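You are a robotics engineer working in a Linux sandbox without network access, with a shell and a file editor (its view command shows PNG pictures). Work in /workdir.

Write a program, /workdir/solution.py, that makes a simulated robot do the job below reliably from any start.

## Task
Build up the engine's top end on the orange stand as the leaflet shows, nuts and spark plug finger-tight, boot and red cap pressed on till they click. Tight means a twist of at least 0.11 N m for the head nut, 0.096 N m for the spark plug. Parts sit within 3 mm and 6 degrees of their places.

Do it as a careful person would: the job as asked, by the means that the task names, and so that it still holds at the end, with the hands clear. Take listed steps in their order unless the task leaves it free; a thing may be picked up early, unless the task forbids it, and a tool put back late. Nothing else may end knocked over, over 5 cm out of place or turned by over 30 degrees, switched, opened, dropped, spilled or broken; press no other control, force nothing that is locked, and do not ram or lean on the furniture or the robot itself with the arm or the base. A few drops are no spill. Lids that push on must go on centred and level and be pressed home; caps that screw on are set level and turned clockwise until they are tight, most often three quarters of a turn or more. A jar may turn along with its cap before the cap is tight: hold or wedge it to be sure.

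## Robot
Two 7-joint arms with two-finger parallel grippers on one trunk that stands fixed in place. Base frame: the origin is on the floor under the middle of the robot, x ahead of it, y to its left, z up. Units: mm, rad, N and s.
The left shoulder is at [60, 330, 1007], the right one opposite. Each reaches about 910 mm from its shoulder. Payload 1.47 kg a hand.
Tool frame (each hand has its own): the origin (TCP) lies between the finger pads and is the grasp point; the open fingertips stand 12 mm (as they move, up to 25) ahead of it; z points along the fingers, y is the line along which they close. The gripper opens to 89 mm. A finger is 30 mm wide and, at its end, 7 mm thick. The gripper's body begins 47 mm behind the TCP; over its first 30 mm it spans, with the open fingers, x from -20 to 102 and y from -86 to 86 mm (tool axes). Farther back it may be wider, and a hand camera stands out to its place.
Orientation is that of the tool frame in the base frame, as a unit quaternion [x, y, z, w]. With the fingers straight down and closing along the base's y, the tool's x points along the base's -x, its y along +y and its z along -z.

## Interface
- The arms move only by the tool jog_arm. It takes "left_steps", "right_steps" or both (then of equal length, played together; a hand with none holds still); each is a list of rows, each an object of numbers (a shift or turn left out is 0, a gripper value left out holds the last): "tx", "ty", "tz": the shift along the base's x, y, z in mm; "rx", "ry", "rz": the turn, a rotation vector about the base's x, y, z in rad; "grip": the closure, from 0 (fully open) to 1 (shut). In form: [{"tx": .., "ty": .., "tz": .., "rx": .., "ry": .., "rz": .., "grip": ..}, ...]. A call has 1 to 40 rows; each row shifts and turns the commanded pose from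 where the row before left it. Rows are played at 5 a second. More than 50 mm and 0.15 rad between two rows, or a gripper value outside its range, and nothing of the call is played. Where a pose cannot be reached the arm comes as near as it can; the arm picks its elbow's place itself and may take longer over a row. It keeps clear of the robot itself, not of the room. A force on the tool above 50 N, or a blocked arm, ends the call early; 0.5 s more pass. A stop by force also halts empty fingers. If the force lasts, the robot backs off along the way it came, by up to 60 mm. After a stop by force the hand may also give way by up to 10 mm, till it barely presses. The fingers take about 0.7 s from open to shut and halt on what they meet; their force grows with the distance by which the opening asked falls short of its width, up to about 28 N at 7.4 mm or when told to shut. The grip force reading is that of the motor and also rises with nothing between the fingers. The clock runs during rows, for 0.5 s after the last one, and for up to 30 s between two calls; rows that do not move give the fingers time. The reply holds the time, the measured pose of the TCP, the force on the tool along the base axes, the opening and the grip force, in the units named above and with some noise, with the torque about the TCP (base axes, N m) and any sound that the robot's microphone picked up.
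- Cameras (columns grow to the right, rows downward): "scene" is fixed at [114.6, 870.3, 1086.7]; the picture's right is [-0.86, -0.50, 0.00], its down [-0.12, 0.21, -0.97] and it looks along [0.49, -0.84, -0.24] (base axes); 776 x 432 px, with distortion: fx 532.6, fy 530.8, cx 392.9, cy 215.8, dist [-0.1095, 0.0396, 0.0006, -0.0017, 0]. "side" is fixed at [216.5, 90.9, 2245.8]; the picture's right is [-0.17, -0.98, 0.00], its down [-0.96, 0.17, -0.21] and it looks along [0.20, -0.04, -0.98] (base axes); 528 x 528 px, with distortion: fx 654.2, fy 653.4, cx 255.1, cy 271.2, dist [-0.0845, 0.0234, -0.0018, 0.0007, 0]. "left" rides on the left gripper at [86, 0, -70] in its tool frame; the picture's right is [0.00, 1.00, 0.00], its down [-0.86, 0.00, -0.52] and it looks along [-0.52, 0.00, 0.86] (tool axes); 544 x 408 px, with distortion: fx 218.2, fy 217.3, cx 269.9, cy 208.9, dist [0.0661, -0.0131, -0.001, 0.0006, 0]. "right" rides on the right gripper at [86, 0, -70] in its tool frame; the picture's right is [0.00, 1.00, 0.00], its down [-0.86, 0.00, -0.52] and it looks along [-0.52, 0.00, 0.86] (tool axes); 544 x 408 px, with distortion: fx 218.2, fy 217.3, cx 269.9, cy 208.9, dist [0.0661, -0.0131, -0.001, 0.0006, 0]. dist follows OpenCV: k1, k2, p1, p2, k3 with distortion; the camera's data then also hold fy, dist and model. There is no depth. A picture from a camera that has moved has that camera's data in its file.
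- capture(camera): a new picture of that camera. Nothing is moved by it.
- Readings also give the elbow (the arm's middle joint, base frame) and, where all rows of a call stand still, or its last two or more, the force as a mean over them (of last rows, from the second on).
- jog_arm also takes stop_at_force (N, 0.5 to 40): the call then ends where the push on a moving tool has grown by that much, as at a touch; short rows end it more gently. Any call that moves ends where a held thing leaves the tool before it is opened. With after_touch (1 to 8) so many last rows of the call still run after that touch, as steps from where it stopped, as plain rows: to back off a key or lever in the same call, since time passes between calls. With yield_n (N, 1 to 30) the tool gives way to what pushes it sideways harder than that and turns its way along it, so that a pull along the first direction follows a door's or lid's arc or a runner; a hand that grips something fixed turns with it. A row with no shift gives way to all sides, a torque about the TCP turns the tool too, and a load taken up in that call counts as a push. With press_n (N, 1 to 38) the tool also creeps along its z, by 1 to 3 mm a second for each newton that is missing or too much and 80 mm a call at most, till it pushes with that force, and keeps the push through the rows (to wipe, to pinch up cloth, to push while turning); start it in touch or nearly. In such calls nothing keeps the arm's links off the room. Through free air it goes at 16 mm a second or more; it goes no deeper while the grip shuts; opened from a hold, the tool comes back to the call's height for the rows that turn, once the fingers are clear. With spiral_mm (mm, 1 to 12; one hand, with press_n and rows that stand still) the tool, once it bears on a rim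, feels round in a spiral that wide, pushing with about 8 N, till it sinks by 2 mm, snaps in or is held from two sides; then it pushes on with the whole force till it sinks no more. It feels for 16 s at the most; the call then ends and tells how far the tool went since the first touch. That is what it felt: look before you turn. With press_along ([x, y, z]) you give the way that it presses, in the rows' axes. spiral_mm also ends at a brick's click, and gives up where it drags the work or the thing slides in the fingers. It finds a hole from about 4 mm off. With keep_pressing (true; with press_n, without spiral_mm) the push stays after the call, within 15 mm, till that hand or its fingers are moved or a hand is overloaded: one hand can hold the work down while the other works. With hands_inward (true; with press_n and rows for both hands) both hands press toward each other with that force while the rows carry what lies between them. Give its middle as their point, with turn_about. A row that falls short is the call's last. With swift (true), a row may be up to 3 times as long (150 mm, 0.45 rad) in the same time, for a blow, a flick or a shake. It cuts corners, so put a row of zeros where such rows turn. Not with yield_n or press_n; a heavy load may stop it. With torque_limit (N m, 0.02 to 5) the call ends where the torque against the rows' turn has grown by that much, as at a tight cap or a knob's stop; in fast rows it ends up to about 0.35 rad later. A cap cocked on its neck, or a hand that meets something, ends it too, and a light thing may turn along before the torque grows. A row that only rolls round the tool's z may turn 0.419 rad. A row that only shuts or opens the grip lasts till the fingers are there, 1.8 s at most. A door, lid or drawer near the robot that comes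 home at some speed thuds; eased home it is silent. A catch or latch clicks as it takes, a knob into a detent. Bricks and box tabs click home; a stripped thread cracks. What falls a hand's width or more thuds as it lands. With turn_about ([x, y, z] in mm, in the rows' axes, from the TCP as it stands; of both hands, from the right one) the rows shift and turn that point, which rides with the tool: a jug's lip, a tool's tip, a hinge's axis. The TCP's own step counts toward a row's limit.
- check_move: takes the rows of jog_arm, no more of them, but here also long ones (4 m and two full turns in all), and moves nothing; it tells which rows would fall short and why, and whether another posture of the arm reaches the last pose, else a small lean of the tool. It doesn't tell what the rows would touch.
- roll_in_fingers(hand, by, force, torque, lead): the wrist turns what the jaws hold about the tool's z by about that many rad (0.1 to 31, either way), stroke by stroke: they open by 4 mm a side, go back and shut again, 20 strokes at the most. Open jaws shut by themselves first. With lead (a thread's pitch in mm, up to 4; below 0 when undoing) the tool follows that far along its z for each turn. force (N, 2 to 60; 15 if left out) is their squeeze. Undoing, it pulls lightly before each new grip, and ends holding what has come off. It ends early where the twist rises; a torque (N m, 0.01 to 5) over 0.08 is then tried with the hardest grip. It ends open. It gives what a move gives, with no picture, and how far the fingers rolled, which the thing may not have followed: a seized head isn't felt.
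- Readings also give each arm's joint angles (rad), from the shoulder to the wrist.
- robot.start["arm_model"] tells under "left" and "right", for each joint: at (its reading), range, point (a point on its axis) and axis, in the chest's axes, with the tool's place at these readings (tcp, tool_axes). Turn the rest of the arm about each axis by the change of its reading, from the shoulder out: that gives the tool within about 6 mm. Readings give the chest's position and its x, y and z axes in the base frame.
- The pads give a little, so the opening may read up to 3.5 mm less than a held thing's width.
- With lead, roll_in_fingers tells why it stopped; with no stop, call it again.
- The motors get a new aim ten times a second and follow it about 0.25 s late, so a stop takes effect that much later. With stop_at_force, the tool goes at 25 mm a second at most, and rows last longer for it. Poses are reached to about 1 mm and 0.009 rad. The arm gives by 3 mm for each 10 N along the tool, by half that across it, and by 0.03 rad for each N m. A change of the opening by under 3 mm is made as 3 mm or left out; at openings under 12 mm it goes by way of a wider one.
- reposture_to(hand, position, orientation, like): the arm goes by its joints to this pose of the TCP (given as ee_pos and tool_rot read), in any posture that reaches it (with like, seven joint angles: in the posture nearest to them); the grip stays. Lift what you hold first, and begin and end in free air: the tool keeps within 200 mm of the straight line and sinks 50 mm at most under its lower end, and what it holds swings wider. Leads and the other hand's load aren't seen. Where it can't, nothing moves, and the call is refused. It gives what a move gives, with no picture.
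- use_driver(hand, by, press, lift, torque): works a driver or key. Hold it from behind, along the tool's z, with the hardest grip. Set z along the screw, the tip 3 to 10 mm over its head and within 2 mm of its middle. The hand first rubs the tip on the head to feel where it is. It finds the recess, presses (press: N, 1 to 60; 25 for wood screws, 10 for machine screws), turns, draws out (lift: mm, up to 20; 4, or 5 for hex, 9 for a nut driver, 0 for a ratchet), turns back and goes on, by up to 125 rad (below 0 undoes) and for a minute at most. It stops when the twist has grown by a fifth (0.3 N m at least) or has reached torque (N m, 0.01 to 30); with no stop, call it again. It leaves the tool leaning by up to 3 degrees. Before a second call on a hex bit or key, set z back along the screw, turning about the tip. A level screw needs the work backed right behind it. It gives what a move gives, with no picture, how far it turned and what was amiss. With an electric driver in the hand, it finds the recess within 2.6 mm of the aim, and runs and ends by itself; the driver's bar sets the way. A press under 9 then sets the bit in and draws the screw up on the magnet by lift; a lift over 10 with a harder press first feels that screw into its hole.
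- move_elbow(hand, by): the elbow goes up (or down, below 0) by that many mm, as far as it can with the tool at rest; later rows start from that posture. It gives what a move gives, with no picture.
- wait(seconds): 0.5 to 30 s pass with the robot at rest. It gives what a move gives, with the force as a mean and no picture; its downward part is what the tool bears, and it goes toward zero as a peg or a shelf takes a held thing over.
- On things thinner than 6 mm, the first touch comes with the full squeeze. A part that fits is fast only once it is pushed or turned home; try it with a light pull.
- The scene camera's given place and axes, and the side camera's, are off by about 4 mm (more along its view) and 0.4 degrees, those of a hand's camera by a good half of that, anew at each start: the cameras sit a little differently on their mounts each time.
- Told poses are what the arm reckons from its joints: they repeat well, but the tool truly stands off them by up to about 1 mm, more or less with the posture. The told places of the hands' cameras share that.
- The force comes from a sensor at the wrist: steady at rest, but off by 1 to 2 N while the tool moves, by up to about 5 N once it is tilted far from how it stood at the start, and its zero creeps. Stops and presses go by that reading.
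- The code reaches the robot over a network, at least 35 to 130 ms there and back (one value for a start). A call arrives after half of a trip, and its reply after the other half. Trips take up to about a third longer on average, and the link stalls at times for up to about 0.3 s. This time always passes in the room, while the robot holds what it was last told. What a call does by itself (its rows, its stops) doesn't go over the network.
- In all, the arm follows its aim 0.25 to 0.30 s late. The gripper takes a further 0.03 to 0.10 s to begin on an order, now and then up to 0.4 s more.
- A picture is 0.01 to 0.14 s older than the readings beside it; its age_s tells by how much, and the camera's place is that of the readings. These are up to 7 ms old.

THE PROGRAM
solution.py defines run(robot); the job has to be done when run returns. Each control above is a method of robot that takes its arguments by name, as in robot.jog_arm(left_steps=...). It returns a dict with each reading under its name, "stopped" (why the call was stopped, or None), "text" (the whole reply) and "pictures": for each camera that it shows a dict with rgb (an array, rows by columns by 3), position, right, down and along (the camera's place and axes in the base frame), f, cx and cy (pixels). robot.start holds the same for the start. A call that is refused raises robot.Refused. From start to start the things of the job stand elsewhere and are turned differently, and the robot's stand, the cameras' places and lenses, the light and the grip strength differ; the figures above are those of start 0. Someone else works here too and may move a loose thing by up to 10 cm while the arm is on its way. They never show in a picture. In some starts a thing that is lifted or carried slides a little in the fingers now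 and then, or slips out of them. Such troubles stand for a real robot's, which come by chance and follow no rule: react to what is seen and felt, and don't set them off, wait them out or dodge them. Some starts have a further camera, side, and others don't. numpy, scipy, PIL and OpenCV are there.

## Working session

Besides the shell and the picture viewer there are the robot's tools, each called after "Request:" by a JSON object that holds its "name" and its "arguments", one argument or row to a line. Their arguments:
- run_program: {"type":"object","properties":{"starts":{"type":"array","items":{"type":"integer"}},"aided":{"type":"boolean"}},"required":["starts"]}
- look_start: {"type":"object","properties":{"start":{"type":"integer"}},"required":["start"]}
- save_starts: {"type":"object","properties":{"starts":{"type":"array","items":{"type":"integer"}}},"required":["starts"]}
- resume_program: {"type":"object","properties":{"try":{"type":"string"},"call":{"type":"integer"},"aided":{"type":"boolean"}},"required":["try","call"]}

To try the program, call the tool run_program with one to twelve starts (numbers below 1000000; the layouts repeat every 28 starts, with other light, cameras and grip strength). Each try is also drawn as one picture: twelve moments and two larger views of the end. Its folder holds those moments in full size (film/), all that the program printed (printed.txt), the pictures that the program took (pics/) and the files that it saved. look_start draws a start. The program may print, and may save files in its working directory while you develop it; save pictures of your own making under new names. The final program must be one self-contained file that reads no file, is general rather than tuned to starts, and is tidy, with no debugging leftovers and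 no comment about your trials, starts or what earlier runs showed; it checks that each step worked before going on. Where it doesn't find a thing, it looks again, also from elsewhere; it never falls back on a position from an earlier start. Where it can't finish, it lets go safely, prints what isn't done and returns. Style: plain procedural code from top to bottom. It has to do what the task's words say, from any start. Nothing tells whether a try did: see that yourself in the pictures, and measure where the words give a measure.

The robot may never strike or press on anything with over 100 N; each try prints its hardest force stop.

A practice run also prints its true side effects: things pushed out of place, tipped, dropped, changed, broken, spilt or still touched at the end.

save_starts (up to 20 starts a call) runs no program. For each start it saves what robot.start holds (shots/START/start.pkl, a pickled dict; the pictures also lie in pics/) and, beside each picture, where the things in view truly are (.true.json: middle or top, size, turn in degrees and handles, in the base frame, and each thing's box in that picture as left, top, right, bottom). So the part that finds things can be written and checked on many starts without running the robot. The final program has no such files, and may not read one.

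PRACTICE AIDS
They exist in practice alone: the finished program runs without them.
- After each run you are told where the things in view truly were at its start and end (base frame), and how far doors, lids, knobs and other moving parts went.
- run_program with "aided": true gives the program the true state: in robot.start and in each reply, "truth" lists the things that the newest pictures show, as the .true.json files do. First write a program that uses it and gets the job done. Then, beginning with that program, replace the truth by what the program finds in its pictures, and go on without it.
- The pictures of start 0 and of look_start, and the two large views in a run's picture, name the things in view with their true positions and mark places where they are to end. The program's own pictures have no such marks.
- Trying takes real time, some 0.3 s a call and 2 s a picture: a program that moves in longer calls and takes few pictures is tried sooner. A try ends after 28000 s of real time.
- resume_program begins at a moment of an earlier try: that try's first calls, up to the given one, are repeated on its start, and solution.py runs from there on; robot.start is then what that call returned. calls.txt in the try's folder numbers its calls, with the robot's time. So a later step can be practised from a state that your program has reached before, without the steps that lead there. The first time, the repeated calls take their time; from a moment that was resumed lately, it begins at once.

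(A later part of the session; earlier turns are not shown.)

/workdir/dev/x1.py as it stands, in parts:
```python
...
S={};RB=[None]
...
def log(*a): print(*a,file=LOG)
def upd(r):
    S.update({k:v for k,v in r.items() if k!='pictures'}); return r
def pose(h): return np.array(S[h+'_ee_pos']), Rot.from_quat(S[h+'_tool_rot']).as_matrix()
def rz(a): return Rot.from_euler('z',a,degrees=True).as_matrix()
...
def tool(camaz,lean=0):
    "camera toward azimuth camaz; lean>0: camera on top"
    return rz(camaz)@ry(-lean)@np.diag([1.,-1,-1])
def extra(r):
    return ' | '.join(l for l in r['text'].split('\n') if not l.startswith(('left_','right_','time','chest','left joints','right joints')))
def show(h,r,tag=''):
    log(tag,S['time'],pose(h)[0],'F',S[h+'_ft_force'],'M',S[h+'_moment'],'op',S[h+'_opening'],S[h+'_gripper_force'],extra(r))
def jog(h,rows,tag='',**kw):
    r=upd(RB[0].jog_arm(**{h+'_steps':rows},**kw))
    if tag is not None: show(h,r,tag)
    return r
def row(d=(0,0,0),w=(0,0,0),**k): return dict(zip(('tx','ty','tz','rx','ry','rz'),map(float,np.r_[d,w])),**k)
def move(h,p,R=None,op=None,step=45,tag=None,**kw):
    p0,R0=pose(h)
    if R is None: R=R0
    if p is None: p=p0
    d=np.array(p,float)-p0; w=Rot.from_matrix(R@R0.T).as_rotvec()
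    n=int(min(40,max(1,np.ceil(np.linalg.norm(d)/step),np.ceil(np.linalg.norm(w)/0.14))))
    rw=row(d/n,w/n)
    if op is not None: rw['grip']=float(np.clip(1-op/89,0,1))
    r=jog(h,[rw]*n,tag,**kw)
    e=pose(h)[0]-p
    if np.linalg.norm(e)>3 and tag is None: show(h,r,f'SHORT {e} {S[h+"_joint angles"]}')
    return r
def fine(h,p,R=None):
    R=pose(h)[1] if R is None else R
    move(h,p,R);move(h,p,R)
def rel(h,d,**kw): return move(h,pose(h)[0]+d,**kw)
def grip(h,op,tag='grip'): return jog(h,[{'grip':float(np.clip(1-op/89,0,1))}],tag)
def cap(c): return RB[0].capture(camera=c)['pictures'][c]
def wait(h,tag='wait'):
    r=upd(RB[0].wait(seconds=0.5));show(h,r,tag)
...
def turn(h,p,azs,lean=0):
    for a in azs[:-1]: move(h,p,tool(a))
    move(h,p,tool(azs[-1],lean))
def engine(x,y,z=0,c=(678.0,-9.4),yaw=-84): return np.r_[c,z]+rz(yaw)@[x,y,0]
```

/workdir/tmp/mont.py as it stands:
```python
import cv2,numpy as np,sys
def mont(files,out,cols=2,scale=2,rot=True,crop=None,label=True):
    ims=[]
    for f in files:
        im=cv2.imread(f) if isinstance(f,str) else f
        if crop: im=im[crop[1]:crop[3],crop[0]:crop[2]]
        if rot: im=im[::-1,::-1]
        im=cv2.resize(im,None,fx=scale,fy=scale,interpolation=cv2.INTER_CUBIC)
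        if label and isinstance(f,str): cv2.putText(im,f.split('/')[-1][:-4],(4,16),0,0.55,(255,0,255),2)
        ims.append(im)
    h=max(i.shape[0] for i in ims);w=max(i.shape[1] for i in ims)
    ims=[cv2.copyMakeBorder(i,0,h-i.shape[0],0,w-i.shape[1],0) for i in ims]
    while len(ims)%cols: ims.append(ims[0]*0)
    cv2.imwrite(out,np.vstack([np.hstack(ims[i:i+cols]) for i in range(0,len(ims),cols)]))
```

Request:
{"name": "run_program", "arguments": {
  "starts": [0,28,56,84],
  "aided": true
}}

```text
start 0: the program ran to its end; ended at 34 s after 25 calls; force stops 0; side effects: none; picture: runs/008_start0/film.png
truly, at the start (base frame, mm): crankcase middle [663.0, -11.0, 823.0], turned -84.0 degrees; base gasket middle [715.0, 317.0, 758.0], turned -90.0 degrees; cylinder barrel middle [712.0, 166.0, 779.0], turned -90.0 degrees; hollow dowel middle [787.0, 122.0, 757.0], turned -152.0 degrees; hollow dowel middle [490.0, 400.0, 748.0], turned 176.0 degrees; hollow dowel middle [542.0, 400.0, 748.0], turned 127.0 degrees; hollow dowel middle [515.0, 86.0, 748.0], turned 27.0 degrees; head gasket middle [759.0, -412.0, 752.0], turned -36.0 degrees; cylinder head middle [709.0, -203.0, 762.0], turned -87.0 degrees; copper washer middle [600.0, -180.0, 758.0], turned -87.0 degrees; copper washer middle [604.0, -239.0, 758.0], turned -87.0 degrees; copper washer middle [607.0, -299.0, 758.0], turned -87.0 degrees; copper washer middle [611.0, -359.0, 758.0], turned -87.0 degrees; head nut middle [489.0, -161.0, 755.0], turned 118.0 degrees; head nut middle [653.0, -388.0, 755.0], turned 55.0 degrees; head nut middle [502.0, -272.0, 755.0], turned 45.0 degrees
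truly, at the end (base frame, mm): crankcase middle [552.0, -7.0, 823.0], turned -84.0 degrees; base gasket middle [715.0, 317.0, 758.0], turned -90.0 degrees; cylinder barrel middle [712.0, 166.0, 779.0], turned -90.0 degrees; hollow dowel middle [787.0, 122.0, 757.0], turned -152.0 degrees; hollow dowel middle [490.0, 400.0, 748.0], turned 176.0 degrees; hollow dowel middle [542.0, 400.0, 748.0], turned 127.0 degrees; hollow dowel middle [515.0, 86.0, 748.0], turned 27.0 degrees; head gasket middle [759.0, -412.0, 752.0], turned -36.0 degrees; cylinder head middle [709.0, -203.0, 762.0], turned -87.0 degrees; copper washer middle [600.0, -180.0, 758.0], turned -87.0 degrees; copper washer middle [604.0, -239.0, 758.0], turned -87.0 degrees; copper washer middle [607.0, -299.0, 758.0], turned -87.0 degrees; copper washer middle [611.0, -359.0, 758.0], turned -87.0 degrees; head nut middle [489.0, -161.0, 755.0], turned 118.0 degrees; head nut middle [653.0, -388.0, 755.0], turned 55.0 degrees; head nut middle [502.0, -272.0, 755.0], turned 45.0 degrees

start 28: the program ran to its end; ended at 82 s after 73 calls; force stops 0; side effects: none; picture: runs/008_start28/film.png
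truly, at the start (base frame, mm): crankcase middle [663.0, -11.0, 823.0], turned -84.0 degrees; base gasket middle [715.0, 317.0, 758.0], turned -90.0 degrees; cylinder barrel middle [712.0, 166.0, 779.0], turned -90.0 degrees; hollow dowel middle [787.0, 122.0, 757.0], turned -152.0 degrees; hollow dowel middle [490.0, 400.0, 748.0], turned 176.0 degrees; hollow dowel middle [542.0, 400.0, 748.0], turned 127.0 degrees; hollow dowel middle [515.0, 86.0, 748.0], turned 27.0 degrees; head gasket middle [759.0, -412.0, 752.0], turned -36.0 degrees; cylinder head middle [709.0, -203.0, 762.0], turned -87.0 degrees; copper washer middle [600.0, -180.0, 758.0], turned -87.0 degrees; copper washer middle [604.0, -239.0, 758.0], turned -87.0 degrees; copper washer middle [607.0, -299.0, 758.0], turned -87.0 degrees; copper washer middle [611.0, -359.0, 758.0], turned -87.0 degrees; head nut middle [489.0, -161.0, 755.0], turned 118.0 degrees; head nut middle [653.0, -388.0, 755.0], turned 55.0 degrees; head nut middle [502.0, -272.0, 755.0], turned 45.0 degrees
truly, at the end (base frame, mm): crankcase middle [663.0, -11.0, 823.0], turned -84.0 degrees; base gasket middle [716.0, 318.0, 758.0], turned -90.0 degrees; cylinder barrel middle [712.0, 167.0, 779.0], turned -90.0 degrees; hollow dowel middle [787.0, 122.0, 757.0], turned -153.0 degrees; hollow dowel middle [490.0, 400.0, 748.0], turned 176.0 degrees; hollow dowel middle [650.0, -45.0, 816.0], turned 127.0 degrees; hollow dowel middle [706.0, 25.0, 816.0], turned 34.0 degrees; head gasket middle [759.0, -412.0, 752.0], turned -36.0 degrees; cylinder head middle [709.0, -203.0, 762.0], turned -87.0 degrees; copper washer middle [600.0, -180.0, 758.0], turned -87.0 degrees; copper washer middle [604.0, -239.0, 758.0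], turned -87.0 degrees; copper washer middle [607.0, -299.0, 758.0], turned -87.0 degrees; copper washer middle [611.0, -359.0, 758.0], turned -87.0 degrees; head nut middle [489.0, -161.0, 755.0], turned 118.0 degrees; head nut middle [653.0, -388.0, 755.0], turned 55.0 degrees; head nut middle [502.0, -272.0, 755.0], turned 45.0 degrees

start 56: the program ran to its end; ended at 57 s after 46 calls; force stops 0; side effects: none; picture: runs/008_start56/film.png
truly, at the start (base frame, mm): crankcase middle [663.0, -11.0, 823.0], turned -84.0 degrees; base gasket middle [715.0, 317.0, 758.0], turned -90.0 degrees; cylinder barrel middle [712.0, 166.0, 779.0], turned -90.0 degrees; hollow dowel middle [787.0, 122.0, 757.0], turned -152.0 degrees; hollow dowel middle [490.0, 400.0, 748.0], turned 176.0 degrees; hollow dowel middle [542.0, 400.0, 748.0], turned 127.0 degrees; hollow dowel middle [515.0, 86.0, 748.0], turned 27.0 degrees; head gasket middle [759.0, -412.0, 752.0], turned -36.0 degrees; cylinder head middle [709.0, -203.0, 762.0], turned -87.0 degrees; copper washer middle [600.0, -180.0, 758.0], turned -87.0 degrees; copper washer middle [604.0, -239.0, 758.0], turned -87.0 degrees; copper washer middle [607.0, -299.0, 758.0], turned -87.0 degrees; copper washer middle [611.0, -359.0, 758.0], turned -87.0 degrees; head nut middle [489.0, -161.0, 755.0], turned 118.0 degrees; head nut middle [653.0, -388.0, 755.0], turned 55.0 degrees; head nut middle [502.0, -272.0, 755.0], turned 45.0 degrees
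truly, at the end (base frame, mm): crankcase middle [663.0, -11.0, 823.0], turned -84.0 degrees; base gasket middle [715.0, 317.0, 758.0], turned -90.0 degrees; cylinder barrel middle [713.0, 166.0, 779.0], turned -90.0 degrees; hollow dowel middle [787.0, 122.0, 757.0], turned -152.0 degrees; hollow dowel middle [490.0, 400.0, 748.0], turned 176.0 degrees; hollow dowel middle [542.0, 400.0, 748.0], turned 127.0 degrees; hollow dowel middle [515.0, 86.0, 748.0], turned 27.0 degrees; head gasket middle [759.0, -412.0, 752.0], turned -36.0 degrees; cylinder head middle [709.0, -203.0, 762.0], turned -87.0 degrees; copper washer middle [600.0, -180.0, 758.0], turned -87.0 degrees; copper washer middle [604.0, -239.0, 758.0], turned -87.0 degrees; copper washer middle [607.0, -299.0, 758.0], turned -87.0 degrees; copper washer middle [611.0, -359.0, 758.0], turned -87.0 degrees; head nut middle [489.0, -161.0, 755.0], turned 118.0 degrees; head nut middle [653.0, -388.0, 755.0], turned 55.0 degrees; head nut middle [502.0, -272.0, 755.0], turned 45.0 degrees

start 84: the program ran to its end; ended at 59 s after 54 calls; force stops 0; side effects: te nut2 on the floor; picture: runs/008_start84/film.png
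truly, at the start (base frame, mm): crankcase middle [663.0, -11.0, 823.0], turned -84.0 degrees; base gasket middle [715.0, 317.0, 758.0], turned -90.0 degrees; cylinder barrel middle [712.0, 166.0, 779.0], turned -90.0 degrees; hollow dowel middle [787.0, 122.0, 757.0], turned -152.0 degrees; hollow dowel middle [490.0, 400.0, 748.0], turned 176.0 degrees; hollow dowel middle [542.0, 400.0, 748.0], turned 127.0 degrees; hollow dowel middle [515.0, 86.0, 748.0], turned 27.0 degrees; head gasket middle [759.0, -412.0, 752.0], turned -36.0 degrees; cylinder head middle [709.0, -203.0, 762.0], turned -87.0 degrees; copper washer middle [600.0, -180.0, 758.0], turned -87.0 degrees; copper washer middle [604.0, -239.0, 758.0], turned -87.0 degrees; copper washer middle [607.0, -299.0, 758.0], turned -87.0 degrees; copper washer middle [611.0, -359.0, 758.0], turned -87.0 degrees; head nut middle [489.0, -161.0, 755.0], turned 118.0 degrees; head nut middle [653.0, -388.0, 755.0], turned 55.0 degrees; head nut middle [502.0, -272.0, 755.0], turned 45.0 degrees
truly, at the end (base frame, mm): crankcase middle [663.0, -11.0, 823.0], turned -84.0 degrees; base gasket middle [715.0, 317.0, 758.0], turned -90.0 degrees; cylinder barrel middle [712.0, 166.0, 779.0], turned -90.0 degrees; hollow dowel middle [787.0, 122.0, 757.0], turned -152.0 degrees; hollow dowel middle [490.0, 400.0, 748.0], turned 176.0 degrees; hollow dowel middle [542.0, 400.0, 748.0], turned 127.0 degrees; hollow dowel middle [515.0, 86.0, 748.0], turned 27.0 degrees; head gasket middle [759.0, -412.0, 752.0], turned -36.0 degrees; cylinder head middle [709.0, -203.0, 762.0], turned -87.0 degrees; copper washer middle [600.0, -180.0, 758.0], turned -87.0 degrees; copper washer middle [604.0, -239.0, 758.0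], turned -87.0 degrees; copper washer middle [607.0, -299.0, 758.0], turned -87.0 degrees; copper washer middle [611.0, -359.0, 758.0], turned -87.0 degrees; head nut middle [489.0, -161.0, 755.0], turned 118.0 degrees; head nut middle [653.0, -388.0, 755.0], turned 55.0 degrees; head nut middle [712.0, -272.0, 755.0], turned -8.0 degrees
```

```bash
cd /workdir/runs; for s in 0 28 56 84; do echo == $s; cut -c1-330 008_start$s/log.txt | sed 's/array//g' | grep -v "^\[{'name" ; done; grep "^\[{'name" 008_start56/log.txt | cut -c1-160
```

```text
== 0
grip 9.2 [560.8  49.7 999.5] F [0.1, -0.2, -0.1] M [0.03, 0.01, 0.0] op 61.9 0.0 
in 17.4 [678.   -8.8 858. ] F [0.1, -0.1, 0.0] M [0.01, 0.01, -0.01] op 61.9 0.1 
grip 19.2 [678.   -9.2 858.1] F [2.8, -2.2, 0.1] M [0.0, -0.05, -0.11] op 46.8 28.1 
drag 20.2 [677.8  -9.2 858.1] F [8.7, -3.3, 0.1] M [-0.08, -0.21, 0.04] op 46.8 28.1 
drag 21.1 [674.6  -8.1 858.1] F [9.5, -3.3, 0.0] M [0.32, -0.2, 0.06] op 46.8 28.3 
drag 22.0 [670.4  -7.  858. ] F [9.3, -1.8, 0.0] M [0.36, -0.1, 0.23] op 46.8 28.0 
drag 22.9 [666.5  -6.5 858.2] F [9.2, -0.7, -0.1] M [-0.15, -0.16, -0.02] op 46.8 28.0 
drag 27.1 [566.4  -5.2 858.2] F [10.4, 0.7, 0.0] M [-0.15, -0.37, 0.07] op 46.8 28.0 
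wait 28.4 [565.9  -5.3 858.3] F [7.4, 0.5, 0.1] M [0.28, 0.67, 0.36] op 46.8 27.9 
grip 31.0 [565.4  -5.2 858.5] F [0.0, -0.1, 0.0] M [0.01, -0.01, 0.0] op 62.4 0.1 
wait 32.1 [565.4  -5.2 858.6] F [-0.1, -0.2, 0.0] M [0.03, -0.03, 0.0] op 62.4 0.2 
SHORT [-4.1 -3.6  0. ] [0.991, 0.393, -0.431, 1.632, 0.061, 1.016, 0.674] 33.5 [561.3  -8.8 958.6] F [0.0, -0.2, 0.0] M [0.02, 0.01, 0.0] op 62.4 0.1 
== 28
grip 5.4 [623.8 193.1 899.9] F [-0.2, 0.2, 0.1] M [-0.04, -0.04, 0.0] op 44.6 0.0 
cap 10.7 [624.4 193.4 787. ] F [-1.5, 0.2, 1.0] M [0.0, -0.13, 0.0] op 44.3 0.0 stopped in row 4 (left hand): the force on the tool changed by as much as was asked; the commanded pose now lies on the row's line, as far along as the tool got
grip 11.8 [625.3 193.7 788.4] F [1.3, 0.5, 3.2] M [-0.01, -0.11, 0.0] op 0.0 22.1 
SHORT [  -1.6    0.1 -103.2] [0.531, 0.49, -0.346, 1.712, 0.194, 0.97, -1.464] 12.9 [623.7 193.8 865.2] F [-0.3, 0.4, -0.6] M [-0.06, -0.04, -0.01] op 0.0 23.1 stopped in row 2 (left hand): the held thing left the tool; the commanded pose is now the measured one
wait 17.7 [605.3 -17.6 850.2] F [-0.2, 0.6, -0.2] M [0.0, -0.06, 0.05] op 0.0 22.5 
capdown 18.7 [604.7 -17.6 846.9] F [-0.6, 0.0, -0.2] M [0.0, -0.09, 0.0] op 0.0 22.6 
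capdown 19.4 [604.9 -17.6 843.5] F [-0.4, 0.2, 0.0] M [-0.01, -0.06, 0.01] op 0.0 22.6 
capdown 20.2 [605.2 -17.6 840.8] F [-0.3, -0.1, 0.0] M [0.02, -0.05, 0.0] op 0.0 22.9 
capdown 21.0 [605.4 -17.7 840.4] F [-2.2, 1.3, 4.0] M [0.04, -0.04, 0.02] op 0.0 23.1 
capdown 21.8 [605.4 -17.7 840.4] F [-4.8, 2.7, 7.5] M [0.02, -0.08, 0.02] op 0.0 22.0 
capdown 22.6 [605.5 -17.7 840.4] F [-7.2, 4.0, 11.9] M [0.08, -0.06, 0.03] op 0.0 22.5 
capdown 23.4 [605.5 -17.7 840.4] F [-9.6, 5.6, 16.4] M [0.09, 0.02, 0.05] op 0.0 22.3 
capdown 24.1 [605.5 -17.7 840.4] F [-11.8, 6.9, 20.8] M [0.15, 0.15, 0.06] op 0.0 22.2 
press 26.3 [605.5 -17.7 840.4] F [-14.3, 8.4, 25.2] M [0.19, 0.14, 0.07] op 0.0 22.1 
grip 28.4 [605.4 -17.6 840.1] F [-0.3, 0.1, 0.0] M [-0.02, -0.05, 0.0] op 45.4 0.0 
SHORT [ -0.6   0.  -17.3] [0.719, 0.66, -0.241, 1.171, 0.152, 1.326, -0.977] 29.7 [604.8 -17.6 952.8] F [-0.5, -0.5, 0.7] M [0.06, -0.04, -0.01] op 45.4 0.0 
grip 33.4 [542.1 400.4 960.4] F [-0.3, 0.1, -0.2] M [-0.02, -0.06, 0.01] op 29.9 0.0 
dowel 37.2 [542.2 400.  773.8] F [-0.3, 0.5, 1.1] M [-0.02, -0.07, 0.0] op 29.9 0.0 
grip 38.6 [542.3 399.9 774.1] F [-0.8, 0.0, 2.7] M [0.0, -0.03, 0.0] op 11.9 28.4 
SHORT [-2.82 11.07 -0.3 ] [0.606, 1.038, -0.206, 0.457, 0.173, 1.653, -0.951] 43.9 [646.7 -33.5 969.7] F [-0.4, 0.2, 0.0] M [-0.03, -0.07, -0.01] op 11.9 27.9 left hand out of reach, approached as far as the arm can: row 11 (row 11: the arm is stretched; short by 12.0 mm and 0.0 rad)
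touch 49.4 [649.3 -44.3 924.4] F [-0.2, 0.2, 0.2] M [-0.03, -0.03, -0.01] op 11.9 27.7 
down 52.5 [649.  -44.6 865.4] F [-0.3, -0.1, -0.3] M [0.03, -0.04, 0.0] op 11.9 27.6 
grip 53.5 [646.7 -47.  865. ] F [-6.4, -0.5, -0.1] M [-0.04, -0.19, 0.08] op 28.8 0.1 
SHORT [  1.4   3.4 -36.1] [0.581, 1.098, -0.068, 0.403, 0.056, 1.642, -0.911] 54.9 [648.1 -43.6 948.9] F [-0.4, 0.2, -0.1] M [-0.03, -0.06, 0.0] op 29.9 0.1 left hand out of reach, approached as far as the arm can: row 3 (row 3: the arm is stretched; short by 37.0 mm and 0.0 rad)
grip 58.2 [515.   86.1 960. ] F [-0.5, 0.3, 0.1] M [-0.03, -0.09, 0.0] op 29.9 0.0 
dowel 62.3 [515.5  86.4 774.2] F [0.5, -0.3, 1.2] M [0.01, -0.03, -0.01] op 29.9 0.2 
grip 63.3 [515.2  85.8 774.3] F [-0.9, 0.1, 3.9] M [-0.02, -0.04, 0.0] op 11.9 28.3 
touch 70.1 [706.2  26.  941.7] F [-0.3, 0.2, 0.6] M [-0.01, -0.03, 0.0] op 11.9 27.2 stopped in row 3 (left hand): the force on the tool changed by as much as was asked; the commanded pose now lies on the row's line, as far along as the tool got
spiral 75.3 [704.1  26.5 925.3] F [1.4, -0.8, -0.1] M [-0.01, 0.02, 0.0] op 11.9 28.1 the left tool went since the first touch: [-2.8, 1.1, -16.5] | stopped in row 4 (left hand): it sank and bears again, or is held from two sides; the commanded pose is now the measured one
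down 78.3 [704.2  26.6 866.4] F [-0.3, 0.0, 0.1] M [-0.01, -0.05, 0.01] op 11.9 27.4 
grip 79.4 [706.5  30.  866.5] F [2.2, 3.2, -0.2] M [0.0, -0.05, 0.0] op 29.5 0.1 
SHORT [-4.4 -2.7  0.3] [0.368, 1.072, 0.356, 0.379, -0.312, 1.616, -0.021] 81.5 [702.1  27.3 986.8] F [-0.3, 0.2, 0.2] M [-0.03, -0.04, -0.01] op 29.5 0.1 
== 56
grip 9.1 [712.5 172.  901.3] F [0.1, 0.2, 0.0] M [-0.02, 0.01, -0.01] op 7.7 0.1 
wait 12.4 [711.7 171.9 849.8] F [0.2, 0.0, 0.0] M [0.0, 0.02, 0.0] op 7.7 0.0 
inbore 14.4 [712.2 171.7 819.3] F [0.4, -0.2, 0.3] M [0.03, 0.05, 0.0] op 7.7 0.1 
grip 16.3 [712.1 171.8 820.5] F [-0.4, -0.2, 2.2] M [0.03, 0.07, 0.01] op 88.8 0.5 
wait 17.5 [712.3 172.2 821. ] F [-0.2, 0.0, 3.0] M [0.01, 0.06, 0.0] op 88.8 0.9 
wait 19.9 [712.3 171.9 849. ] F [0.2, -0.1, 0.3] M [0.03, 0.04, 0.0] op 88.3 0.1 
wait 25.5 [712.4 172.2 849.7] F [0.3, -0.2, -0.2] M [0.03, 0.06, 0.0] op 88.3 0.1 
dn 27.9 [712.5 171.6 821.1] F [0.0, -0.4, 1.5] M [0.05, 0.02, 0.01] op 88.3 0.5 stopped in row 7 (left hand): the force on the tool changed by as much as was asked; the commanded pose now lies on the row's line, as far along as the tool got
grip 30.4 [715.4 180.9 833.7] F [0.2, -0.3, 1.0] M [-0.03, 0.05, -0.01] op 8.8 0.1 stopped in row 1 (left hand): the held thing left the tool; the commanded pose is now the measured one
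grip 32.5 [715.8 180.7 873.1] F [0.3, 0.2, 0.3] M [-0.02, 0.05, 0.0] op 44.8 0.1 
wait 38.4 [680.2 172.7 850.6] F [0.4, -0.1, -0.3] M [0.02, 0.06, 0.0] op 44.8 0.0 
wall 40.5 [680.3 171.4 817.3] F [0.0, -0.1, 0.2] M [0.03, 0.0, 0.0] op 44.8 0.0 
grip 41.7 [679.8 171.9 817.5] F [-4.6, 0.3, 2.0] M [0.02, -0.05, 0.0] op 26.9 27.5 
wait 42.9 [679.9 171.9 817.5] F [-0.8, 0.1, 0.3] M [-0.01, -0.1, -0.05] op 26.9 27.7 
wait 45.3 [679.8 172.2 847.4] F [0.0, 0.1, -5.7] M [-0.01, 0.2, -0.01] op 26.9 28.1 
wait 51.0 [680.7 171.7 848.9] F [0.3, 0.0, -6.0] M [0.01, 0.24, -0.01] op 26.9 28.4 
dn 53.6 [680.8 172.  817.3] F [1.0, -0.1, -4.3] M [-0.06, 0.03, 0.05] op 26.9 28.1 stopped in row 7 (left hand): the force on the tool changed by as much as was asked; the commanded pose now lies on the row's line, as far along as the tool got
grip 55.5 [679.9 171.6 816.2] F [0.3, -0.4, 0.0] M [0.06, 0.05, 0.0] op 45.1 0.0 
== 84
grip 5.5 [ 491.  -261.2  900.4] F [0.0, -0.1, -0.1] M [0.03, 0.0, 0.0] op 34.8 0.0 
nut 9.4 [ 491.4 -261.7  776. ] F [0.0, 0.0, 0.0] M [0.01, -0.01, 0.0] op 34.8 0.0 
grip 10.4 [ 491.2 -261.7  776. ] F [0.0, 0.0, -0.1] M [0.01, 0.0, 0.0] op 14.7 23.5 
present 14.6 [450.2  -3.8 985. ] F [-0.1, 0.1, 0.4] M [-0.08, 0.0, -0.01] op 14.7 24.5 
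[1.785, -0.279, -1.229, 2.293, 0.702, 0.646, -1.569]
dome dir [-0.   -0.71 -0.71]
[[ 0.    1.    0.  ]
 [-0.71  0.    0.71]
 [ 0.71  0.    0.71]]
grip 17.0 [ 399.7  300.1 1080.1] F [0.0, 0.2, 0.3] M [-0.02, 0.01, 0.0] op 34.3 0.1 
L1 19.6 [421.6 129.  988.4] F [-0.4, 0.1, 0.2] M [-0.04, -0.05, -0.03] op 34.3 0.0 left hand out of reach, approached as far as the arm can: row 9 (row 9: the arm would meet the other arm; short by 16.0 mm and 0.087 rad)
[0.628, 0.698, 0.093, 1.183, -0.349, 2.313, -2.847]
SHORT [-28.3  169.35  68.65] [0.628, 0.696, 0.091, 1.183, -0.349, 2.313, -2.847] 20.7 [421.7 129.4 988.7] F [-0.6, 0.1, 0.1] M [-0.03, -0.05, -0.05] op 34.3 0.1 left hand out of reach, approached as far as the arm can: row 1 (row 1: the arm would meet the other arm; short by 17.0 mm and 0.14 rad)
SHORT [-28.3  169.35  68.65] [0.628, 0.696, 0.091, 1.183, -0.349, 2.313, -2.847] 21.5 [421.7 129.4 988.7] F [-0.5, 0.1, 0.2] M [-0.05, -0.05, -0.04] op 34.3 0.0 left hand out of reach, approached as far as the arm can: row 1 (row 1: the arm would meet the other arm; short by 17.0 mm and 0.14 rad)
L2 22.7 [421.6 129.1 988.6] F [-0.5, 0.2, -0.1] M [-0.01, -0.03, -0.03] op 34.3 0.0 left hand out of reach, approached as far as the arm can: row 1 (row 1: the arm would meet the other arm; short by 3.0 mm and 0.035 rad)
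grip 24.4 [421.7 129.3 988.6] F [-0.4, 0.2, -0.1] M [-0.01, -0.03, -0.03] op 0.0 19.5 
grip 25.4 [450.2  -3.7 985.1] F [-0.3, -0.3, 0.1] M [0.03, -0.02, -0.04] op 34.8 0.1 heard: thud
SHORT [ -0.3   52.61 -52.31] [1.648, -0.344, -1.121, 2.3, 0.597, 0.682, -1.497] 26.4 [ 449.9  -21.8 1003.5] F [-0.2, -0.2, 0.1] M [0.01, -0.01, -0.01] op 34.8 0.0 right hand out of reach, approached as far as the arm can: row 1 (row 1: the arm would meet the other arm; short by 7.0 mm and 0.0 rad) | heard: thud, thud, thud, thud
over 30.8 [487.4  96.3 991.2] F [-0.5, 0.2, -0.2] M [-0.03, -0.04, -0.01] op 0.0 19.6 left hand out of reach, approached as far as the arm can: row 5 (row 5: the arm is stretched; short by 4.0 mm and 0.017 rad)
SHORT [-149.63   74.32   36.8 ] [0.55, 1.065, -0.072, 0.403, -0.028, 2.459, -2.306] 31.6 [493.2  93.4 988.8] F [-0.3, 0.3, -0.1] M [-0.03, -0.02, 0.02] op 0.0 19.4 left hand out of reach, approached as far as the arm can: row 1 (row 1: the arm is stretched; short by 9.0 mm and 0.07 rad)
SHORT [-137.93   68.62   32.2 ] [0.529, 1.07, -0.073, 0.382, 0.019, 2.414, -2.178] 32.7 [504.9  87.7 984.2] F [-0.6, 0.4, -0.1] M [-0.04, -0.06, 0.0] op 0.0 19.4 left hand out of reach, approached as far as the arm can: row 2 (row 2: the arm is stretched; short by 18.0 mm and 0.122 rad)
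wait 34.0 [504.9  87.7 984.4] F [-0.5, 0.5, -0.1] M [-0.05, -0.05, 0.01] op 0.0 19.9 
touch 42.6 [633.1  23.8 927.7] F [-1.3, 0.4, 0.4] M [-0.01, -0.03, -0.01] op 0.0 19.3 stopped in row 40 (left hand): the force on the tool changed by as much as was asked; the commanded pose now lies on the row's line, as far along as the tool got
spiral 49.8 [630.4  28.8 921. ] F [-0.2, 0.6, 0.7] M [-0.02, -0.03, 0.0] op 0.0 19.4 the left tool went since the first touch: [-2.2, 5.3, -6.4] | stopped in row 4 (left hand): it sank and bears again, or is held from two sides; the commanded pose is now the measured one
roll 52.0 [630.6  28.5 921.3] F [0.1, 0.0, 0.3] M [0.0, 0.01, 0.0] op 0.0 19.2 fingers rolled: 0.0 | strokes: 0 | stopped: the jaws are shut, and hold nothing
[0.613, 0.677, -0.197, 1.223, 0.138, 1.265, -1.189]
roll 54.5 [630.6  28.5 921.3] F [-0.1, 0.0, 0.1] M [0.0, -0.02, 0.0] op 0.0 19.1 fingers rolled: 0.0 | strokes: 0 | stopped: the jaws are shut, and hold nothing
[0.613, 0.677, -0.197, 1.223, 0.138, 1.265, -1.189]
roll 56.9 [630.6  28.5 921.3] F [-0.1, -0.1, 0.2] M [0.01, -0.01, 0.0] op 0.0 19.5 fingers rolled: 0.0 | strokes: 0 | stopped: the jaws are shut, and hold nothing
[0.613, 0.677, -0.197, 1.223, 0.138, 1.265, -1.189]
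[{'name': 'cylinder barrel', 'centre': [711.0, 166.0, 779.0], 'size': [104.0, 92.0, 60.0], 'yaw': -90.0, 'tilt': 0, 'foot_top_z': [749.0, 809.0]}]
[{'name': 'cylinder barrel', 'centre': [711.0, 166.0, 779.0], 'size': [104.0, 92.0, 60.0], 'yaw': -90.0, 'tilt': 0, 'foot_top_z': [749.0, 809.0]}]
[{'name': 'cylinder barrel', 'centre': [711.0, 166.0, 779.0], 'size': [104.0, 92.0, 60.0], 'yaw': -90.0, 'tilt': 0, 'foot_top_z': [749.0, 809.0]}]
[{'name': 'cylinder barrel', 'centre': [712.0, 166.0, 809.0], 'size': [104.0, 92.0, 60.0], 'yaw': -90.0, 'tilt': 0, 'foot_top_z': [779.0, 839.0]}]
[{'name': 'cylinder barrel', 'centre': [713.0, 166.0, 811.0], 'size': [104.0, 92.0, 60.0], 'yaw': -90.0, 'tilt': 0, 'foot_top_z': [780.0, 841.0]}]
```

View /workdir/runs/008_start0/film.png

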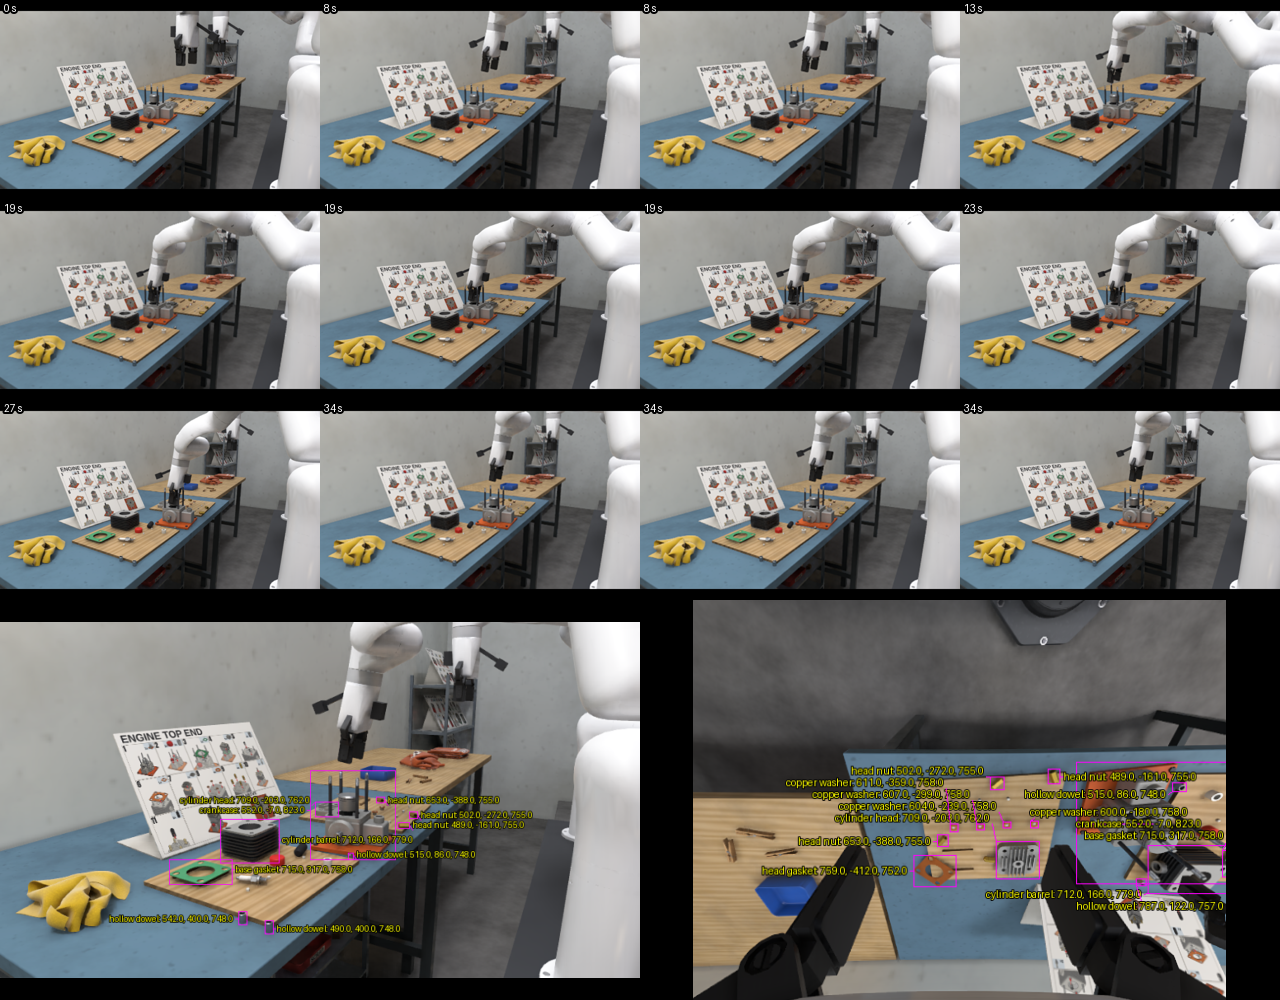

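```bash
cd /workdir; ls runs/008_start28/pics/*.png | xargs -n1 basename | tr '\n' ' '; python - <<'E'
import sys;sys.path.insert(0,'tmp')
from mont import mont
import glob
f=sorted(glob.glob('runs/008_start28/pics/*left.png'))
g=sorted(glob.glob('runs/008_start56/pics/*left.png'))
mont([f[1],f[4],f[5],f[6],f[8],f[9],g[2],g[3],g[5]],'tmp/a.png',3,1.4,True,(110,120,430,408))
E
```

```text
000_left.png 000_right.png 000_scene.png 000_side.png 010_left.png 016_left.png 029_left.png 030_scene.png 033_left.png 042_left.png 048_left.png 051_left.png 053_left.png 055_left.png 058_left.png 059_scene.png 060_side.png 068_left.png 074_left.png 076_left.png 080_left.png 082_left.png 085_left.png 086_scene.png 087_side.png 
```

View /workdir/tmp/a.png

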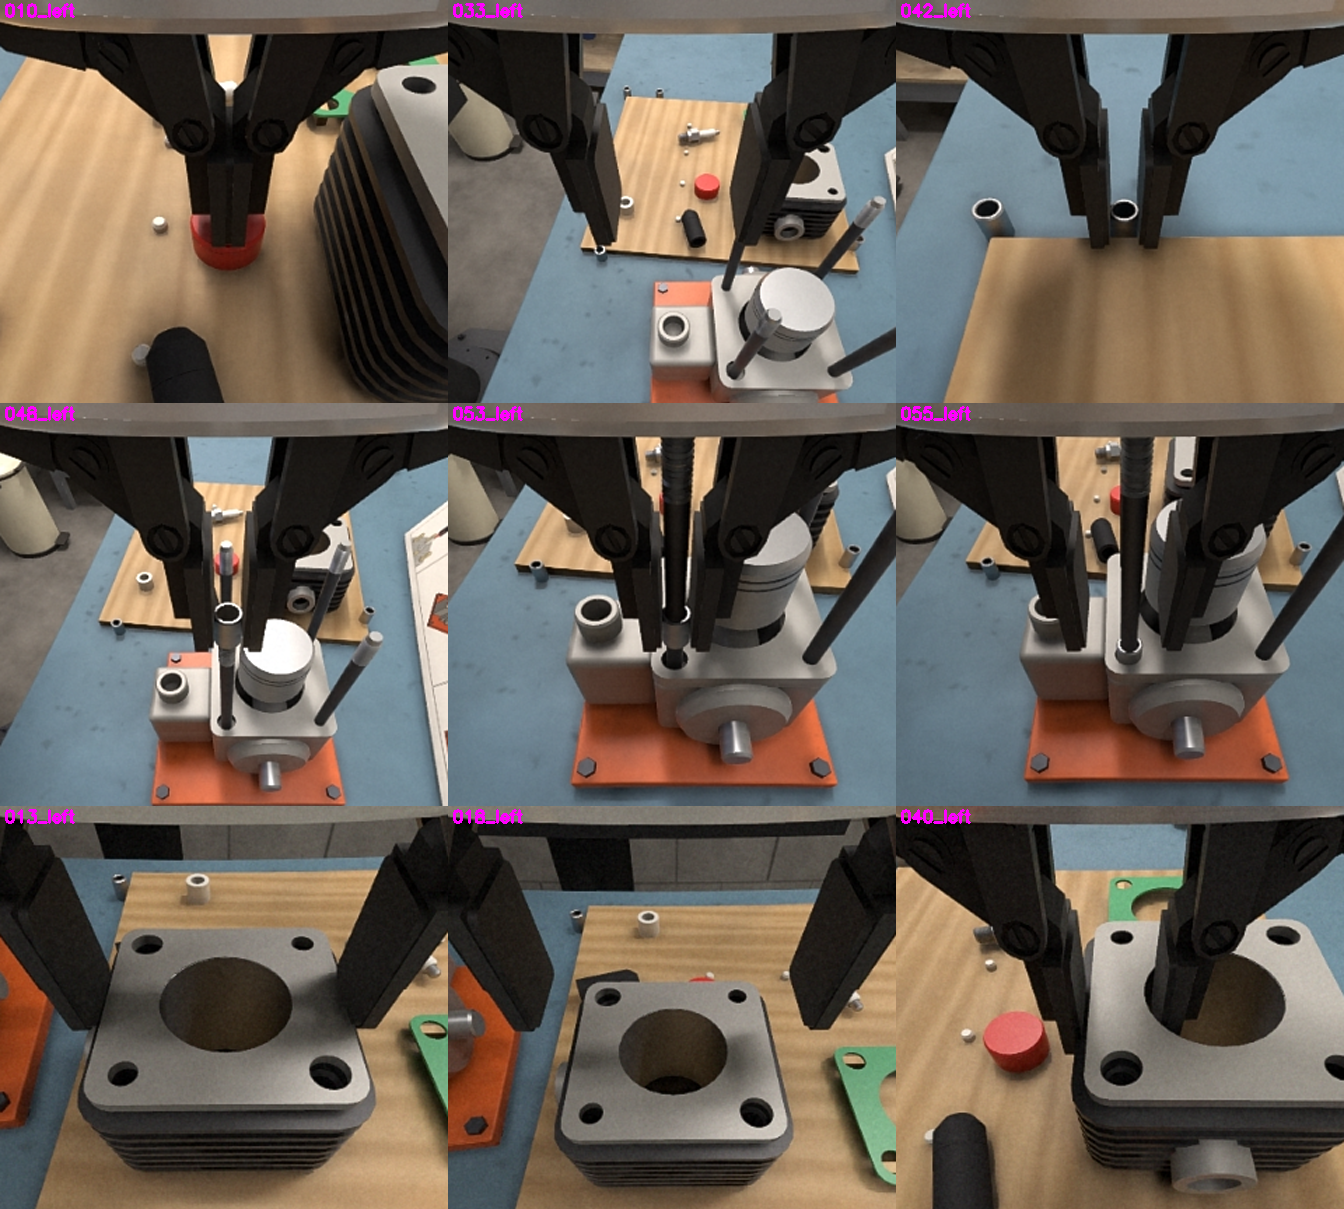

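```bash
cd /workdir; python - <<'E'
s=open('dev/x1.py').read()
s=s.replace("def engine(x,y,z=0,c=(678.0,-9.4),yaw=-84): return np.r_[c,z]+rz(yaw)@[x,y,0]",'''ENG=[678.0,-9.4,-84.]
def engine(x,y,z=0): return np.r_[ENG[:2],z]+rz(ENG[2])@[x,y,0]
def q(R): return [float(v) for v in Rot.from_matrix(R).as_quat()]
def repost(h,p,R):
    r=upd(RB[0].reposture_to(hand=h,position=[float(v) for v in p],orientation=q(R)));show(h,r,'repost');log(S[h+'_joint angles'])
def tr(*names):
    T=RB[0].capture(camera='side')['truth']
    for t in T:
        if t['name'] in names: log('   T',t['name'],t['centre'],t['yaw'],t['tilt'],t['foot_top_z'])
    return [t for t in T if t['name'] in names]
def drag(d):
    L='left';move('right',[400,-350,1080])
    turn(L,[560,50,1000],[270,6],10)
    R=tool(6,10);p=engine(0,0,858)
    grip(L,62,None);fine(L,engine(0,0,945),R);move(L,p,R,step=10,stop_at_force=8)
    grip(L,0,None);rel(L,d,step=10);grip(L,62,None);ENG[:2]=pose(L)[0][:2];rel(L,[0,0,110]);log('engine',ENG);tr('crankcase')
''').replace("""def extra(r):
    return ' | '.join(l for l in r['text'].split('\\n') if not l.startswith(('left_','right_','time','chest','left joints','right joints')))""","""def extra(r):
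    return ' | '.join(l for l in r['text'].split('\\n') if not l.startswith(('left_','right_','time','chest','left joints','right joints'))).split('; the commanded')[0]""").replace("if np.linalg.norm(e)>3 and tag is None","if np.linalg.norm(e)>8 and tag is None")
open('dev/x1.py','w').write(s)
E
cat dev/x1.py > solution.py; cat >> solution.py <<'E'
def run(robot):
    RB[0]=robot;upd(robot.start);k=int(os.getcwd().split('start')[-1])//28
    L,Rr='left','right'
    if k==0:
        drag([-90,0,0])
        R=tool(0);move(L,[624,193,970],R);grip(L,45,None)
        fine(L,[624.2,193.5,810],R);move(L,[624.2,193.5,777],R,step=10,stop_at_force=5,tag='cap');grip(L,0);cap(L)
        rel(L,[0,0,180]);R=tool(276);move(L,engine(0,-73,960),R);fine(L,engine(0,-73,850),R);cap(L);wait(L)
        move(L,engine(0,-73,825),R,step=2,stop_at_force=4,tag='touch');cap(L)
        r=jog(L,[row()]*8,'press',press_n=25,spiral_mm=3);cap(L);cap('scene')
        grip(L,45);rel(L,[0,0,130]);cap(L)
        for (x,y),st in (((542,400),(32,-32)),((515,86),(-32,32))):
            R=tool(270 if st[0]>0 else 0)
            move(L,[x,y,960],R);grip(L,30,None);fine(L,[x,y,800],R);move(L,[x,y,774],R,step=10,stop_at_force=5);grip(L,0)
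            rel(L,[0,0,200]);R=tool(321)
            move(L,engine(*st,970),R);fine(L,engine(*st,945),R)
            move(L,engine(*st,925),R,step=2,stop_at_force=2,tag='touch')
            if S['stopped']: jog(L,[row()]*4,'spiral',press_n=5,spiral_mm=4)
            move(L,np.r_[pose(L)[0][:2],880],step=5,stop_at_force=6,tag='down');grip(L,18);rel(L,[0,0,90])
        tr('hollow dowel','crankcase')
        R=tool(270);move(L,[700,317,950],R);grip(L,89,None)
        fine(L,[715,317,790],R);move(L,[715,317,757.7+12-4],R,step=5,stop_at_force=3,tag='gasket');grip(L,0);cap(L)
        rel(L,[0,0,100]);R=tool(276);move(L,[600,200,960],R);move(L,engine(0,0,960),R);fine(L,engine(0,0,925),R);cap(L);tr('base gasket')
        move(L,engine(0,0,826),R,step=5,stop_at_force=3,tag='gasket down');cap(L);cap('scene')
        if S['stopped']: jog(L,[row()]*4,'spiral',press_n=5,spiral_mm=3)
        tr('base gasket');cap(L);grip(L,89);rel(L,[0,0,130]);tr('base gasket');cap(L)
        R=tool(270);grip(L,45);p=np.array([712-32,172,850.]);move(L,p+[-20,0,110],R);fine(L,p,R)
        move(L,p+[0,0,-32],R,step=5,stop_at_force=4,tag='wall');grip(L,0);move(L,p+[-40,0,60]);move(L,p+[-80,0,150])
        R=tool(276);move(L,engine(0,-32,1000),R);fine(L,engine(0,-32,985),R);cap(L);cap('scene');tr('cylinder barrel','crankcase');wait(L)
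        for i in range(4):
            move(L,np.r_[pose(L)[0][:2],884],step=5,stop_at_force=5,tag='barrel down');cap(L);cap('scene')
            if pose(L)[0][2]<888: break
            jog(L,[row()]*4,'spiral',press_n=8,spiral_mm=4)
        tr('cylinder barrel');grip(L,45);rel(L,[0,0,70]);tr('cylinder barrel','base gasket');cap(L);cap('scene')
    if k==1:
        drag([-90,0,0]);move(L,[450,250,1050],tool(90))
        a=np.array([np.cos(np.radians(-45)),np.sin(np.radians(-45)),0])
        R=tool(135);p=np.array([502,-272,0.])-a*15
        move(Rr,p+[0,0,900],R);grip(Rr,35,None);fine(Rr,p+[0,0,800],R)
        move(Rr,p+[0,0,775.5],R,step=5,stop_at_force=4,tag='nut');grip(Rr,0);cap(Rr);rel(Rr,[0,0,200])
        c=np.array([-15,0,20.])
        H=np.array([480,0,980.]);turn(Rr,[480,-100,1000],[45,-45,-90],-45);R=tool(-90,-45)
        fine(Rr,H-R@c,R);log(S['right_joint angles']);cap(Rr)
        d=-R[:,0];log('dome dir',d)
        RL=tool(90,-45);grip(L,35,None)
        pl=H+d*(1.5+25)
        move(L,pl+d*120,RL,tag='L1');log(S['left_joint angles']);cap(L);cap('scene')
        fine(L,pl+d*30,RL);cap(L);cap(Rr);move(L,pl,RL,step=4,stop_at_force=4,tag='L2');cap(L);cap(Rr);cap('scene')
        if np.linalg.norm(pose(L)[0]-pl)>6: return
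        grip(L,0);grip(Rr,35);cap(L);rel(L,d*80);cap(L);cap(Rr);move(Rr,[400,-300,1080],tool(-45))
        R=tool(6);move(L,engine(-32,-32,1000),R,tag='over');fine(L,engine(-32,-32,952),R);cap(L);wait(L)
        move(L,engine(-32,-32,925),R,step=2,stop_at_force=3,tag='touch');cap(L);cap('scene')
        jog(L,[row()]*4,'spiral',press_n=5,spiral_mm=4);cap(L)
        for i in range(3):
            r=upd(robot.roll_in_fingers(hand=L,by=12,force=15,torque=0.13,lead=1.25));show(L,r,'roll');log(S['left_joint angles']);cap(L);tr('head nut')
        cap('scene');rel(L,[0,0,60]);cap(L)
    if k==2:
        # portraits of the right gripper, seen by the left camera
        P=np.array([450,-60,1000.])
        for az,ops in ((90,(89,45,15,0)),(180,(45,))):
            move(Rr,P,tool(az))
            R=tool(270,59+31)@np.eye(3)
            if az==90:
                turn(L,[450,250,1000],[270],0)
                R=tool(270,121-10);move(L,[450,170,960],R,tag='L');
            for o in ops: grip(Rr,o);cap(L);log(pose(Rr))
        move(Rr,P,tool(90));move(Rr,P,tool(0));
        for o in (89,45,15,0): grip(Rr,o);cap(L)
E
```

```text
(no output)
```

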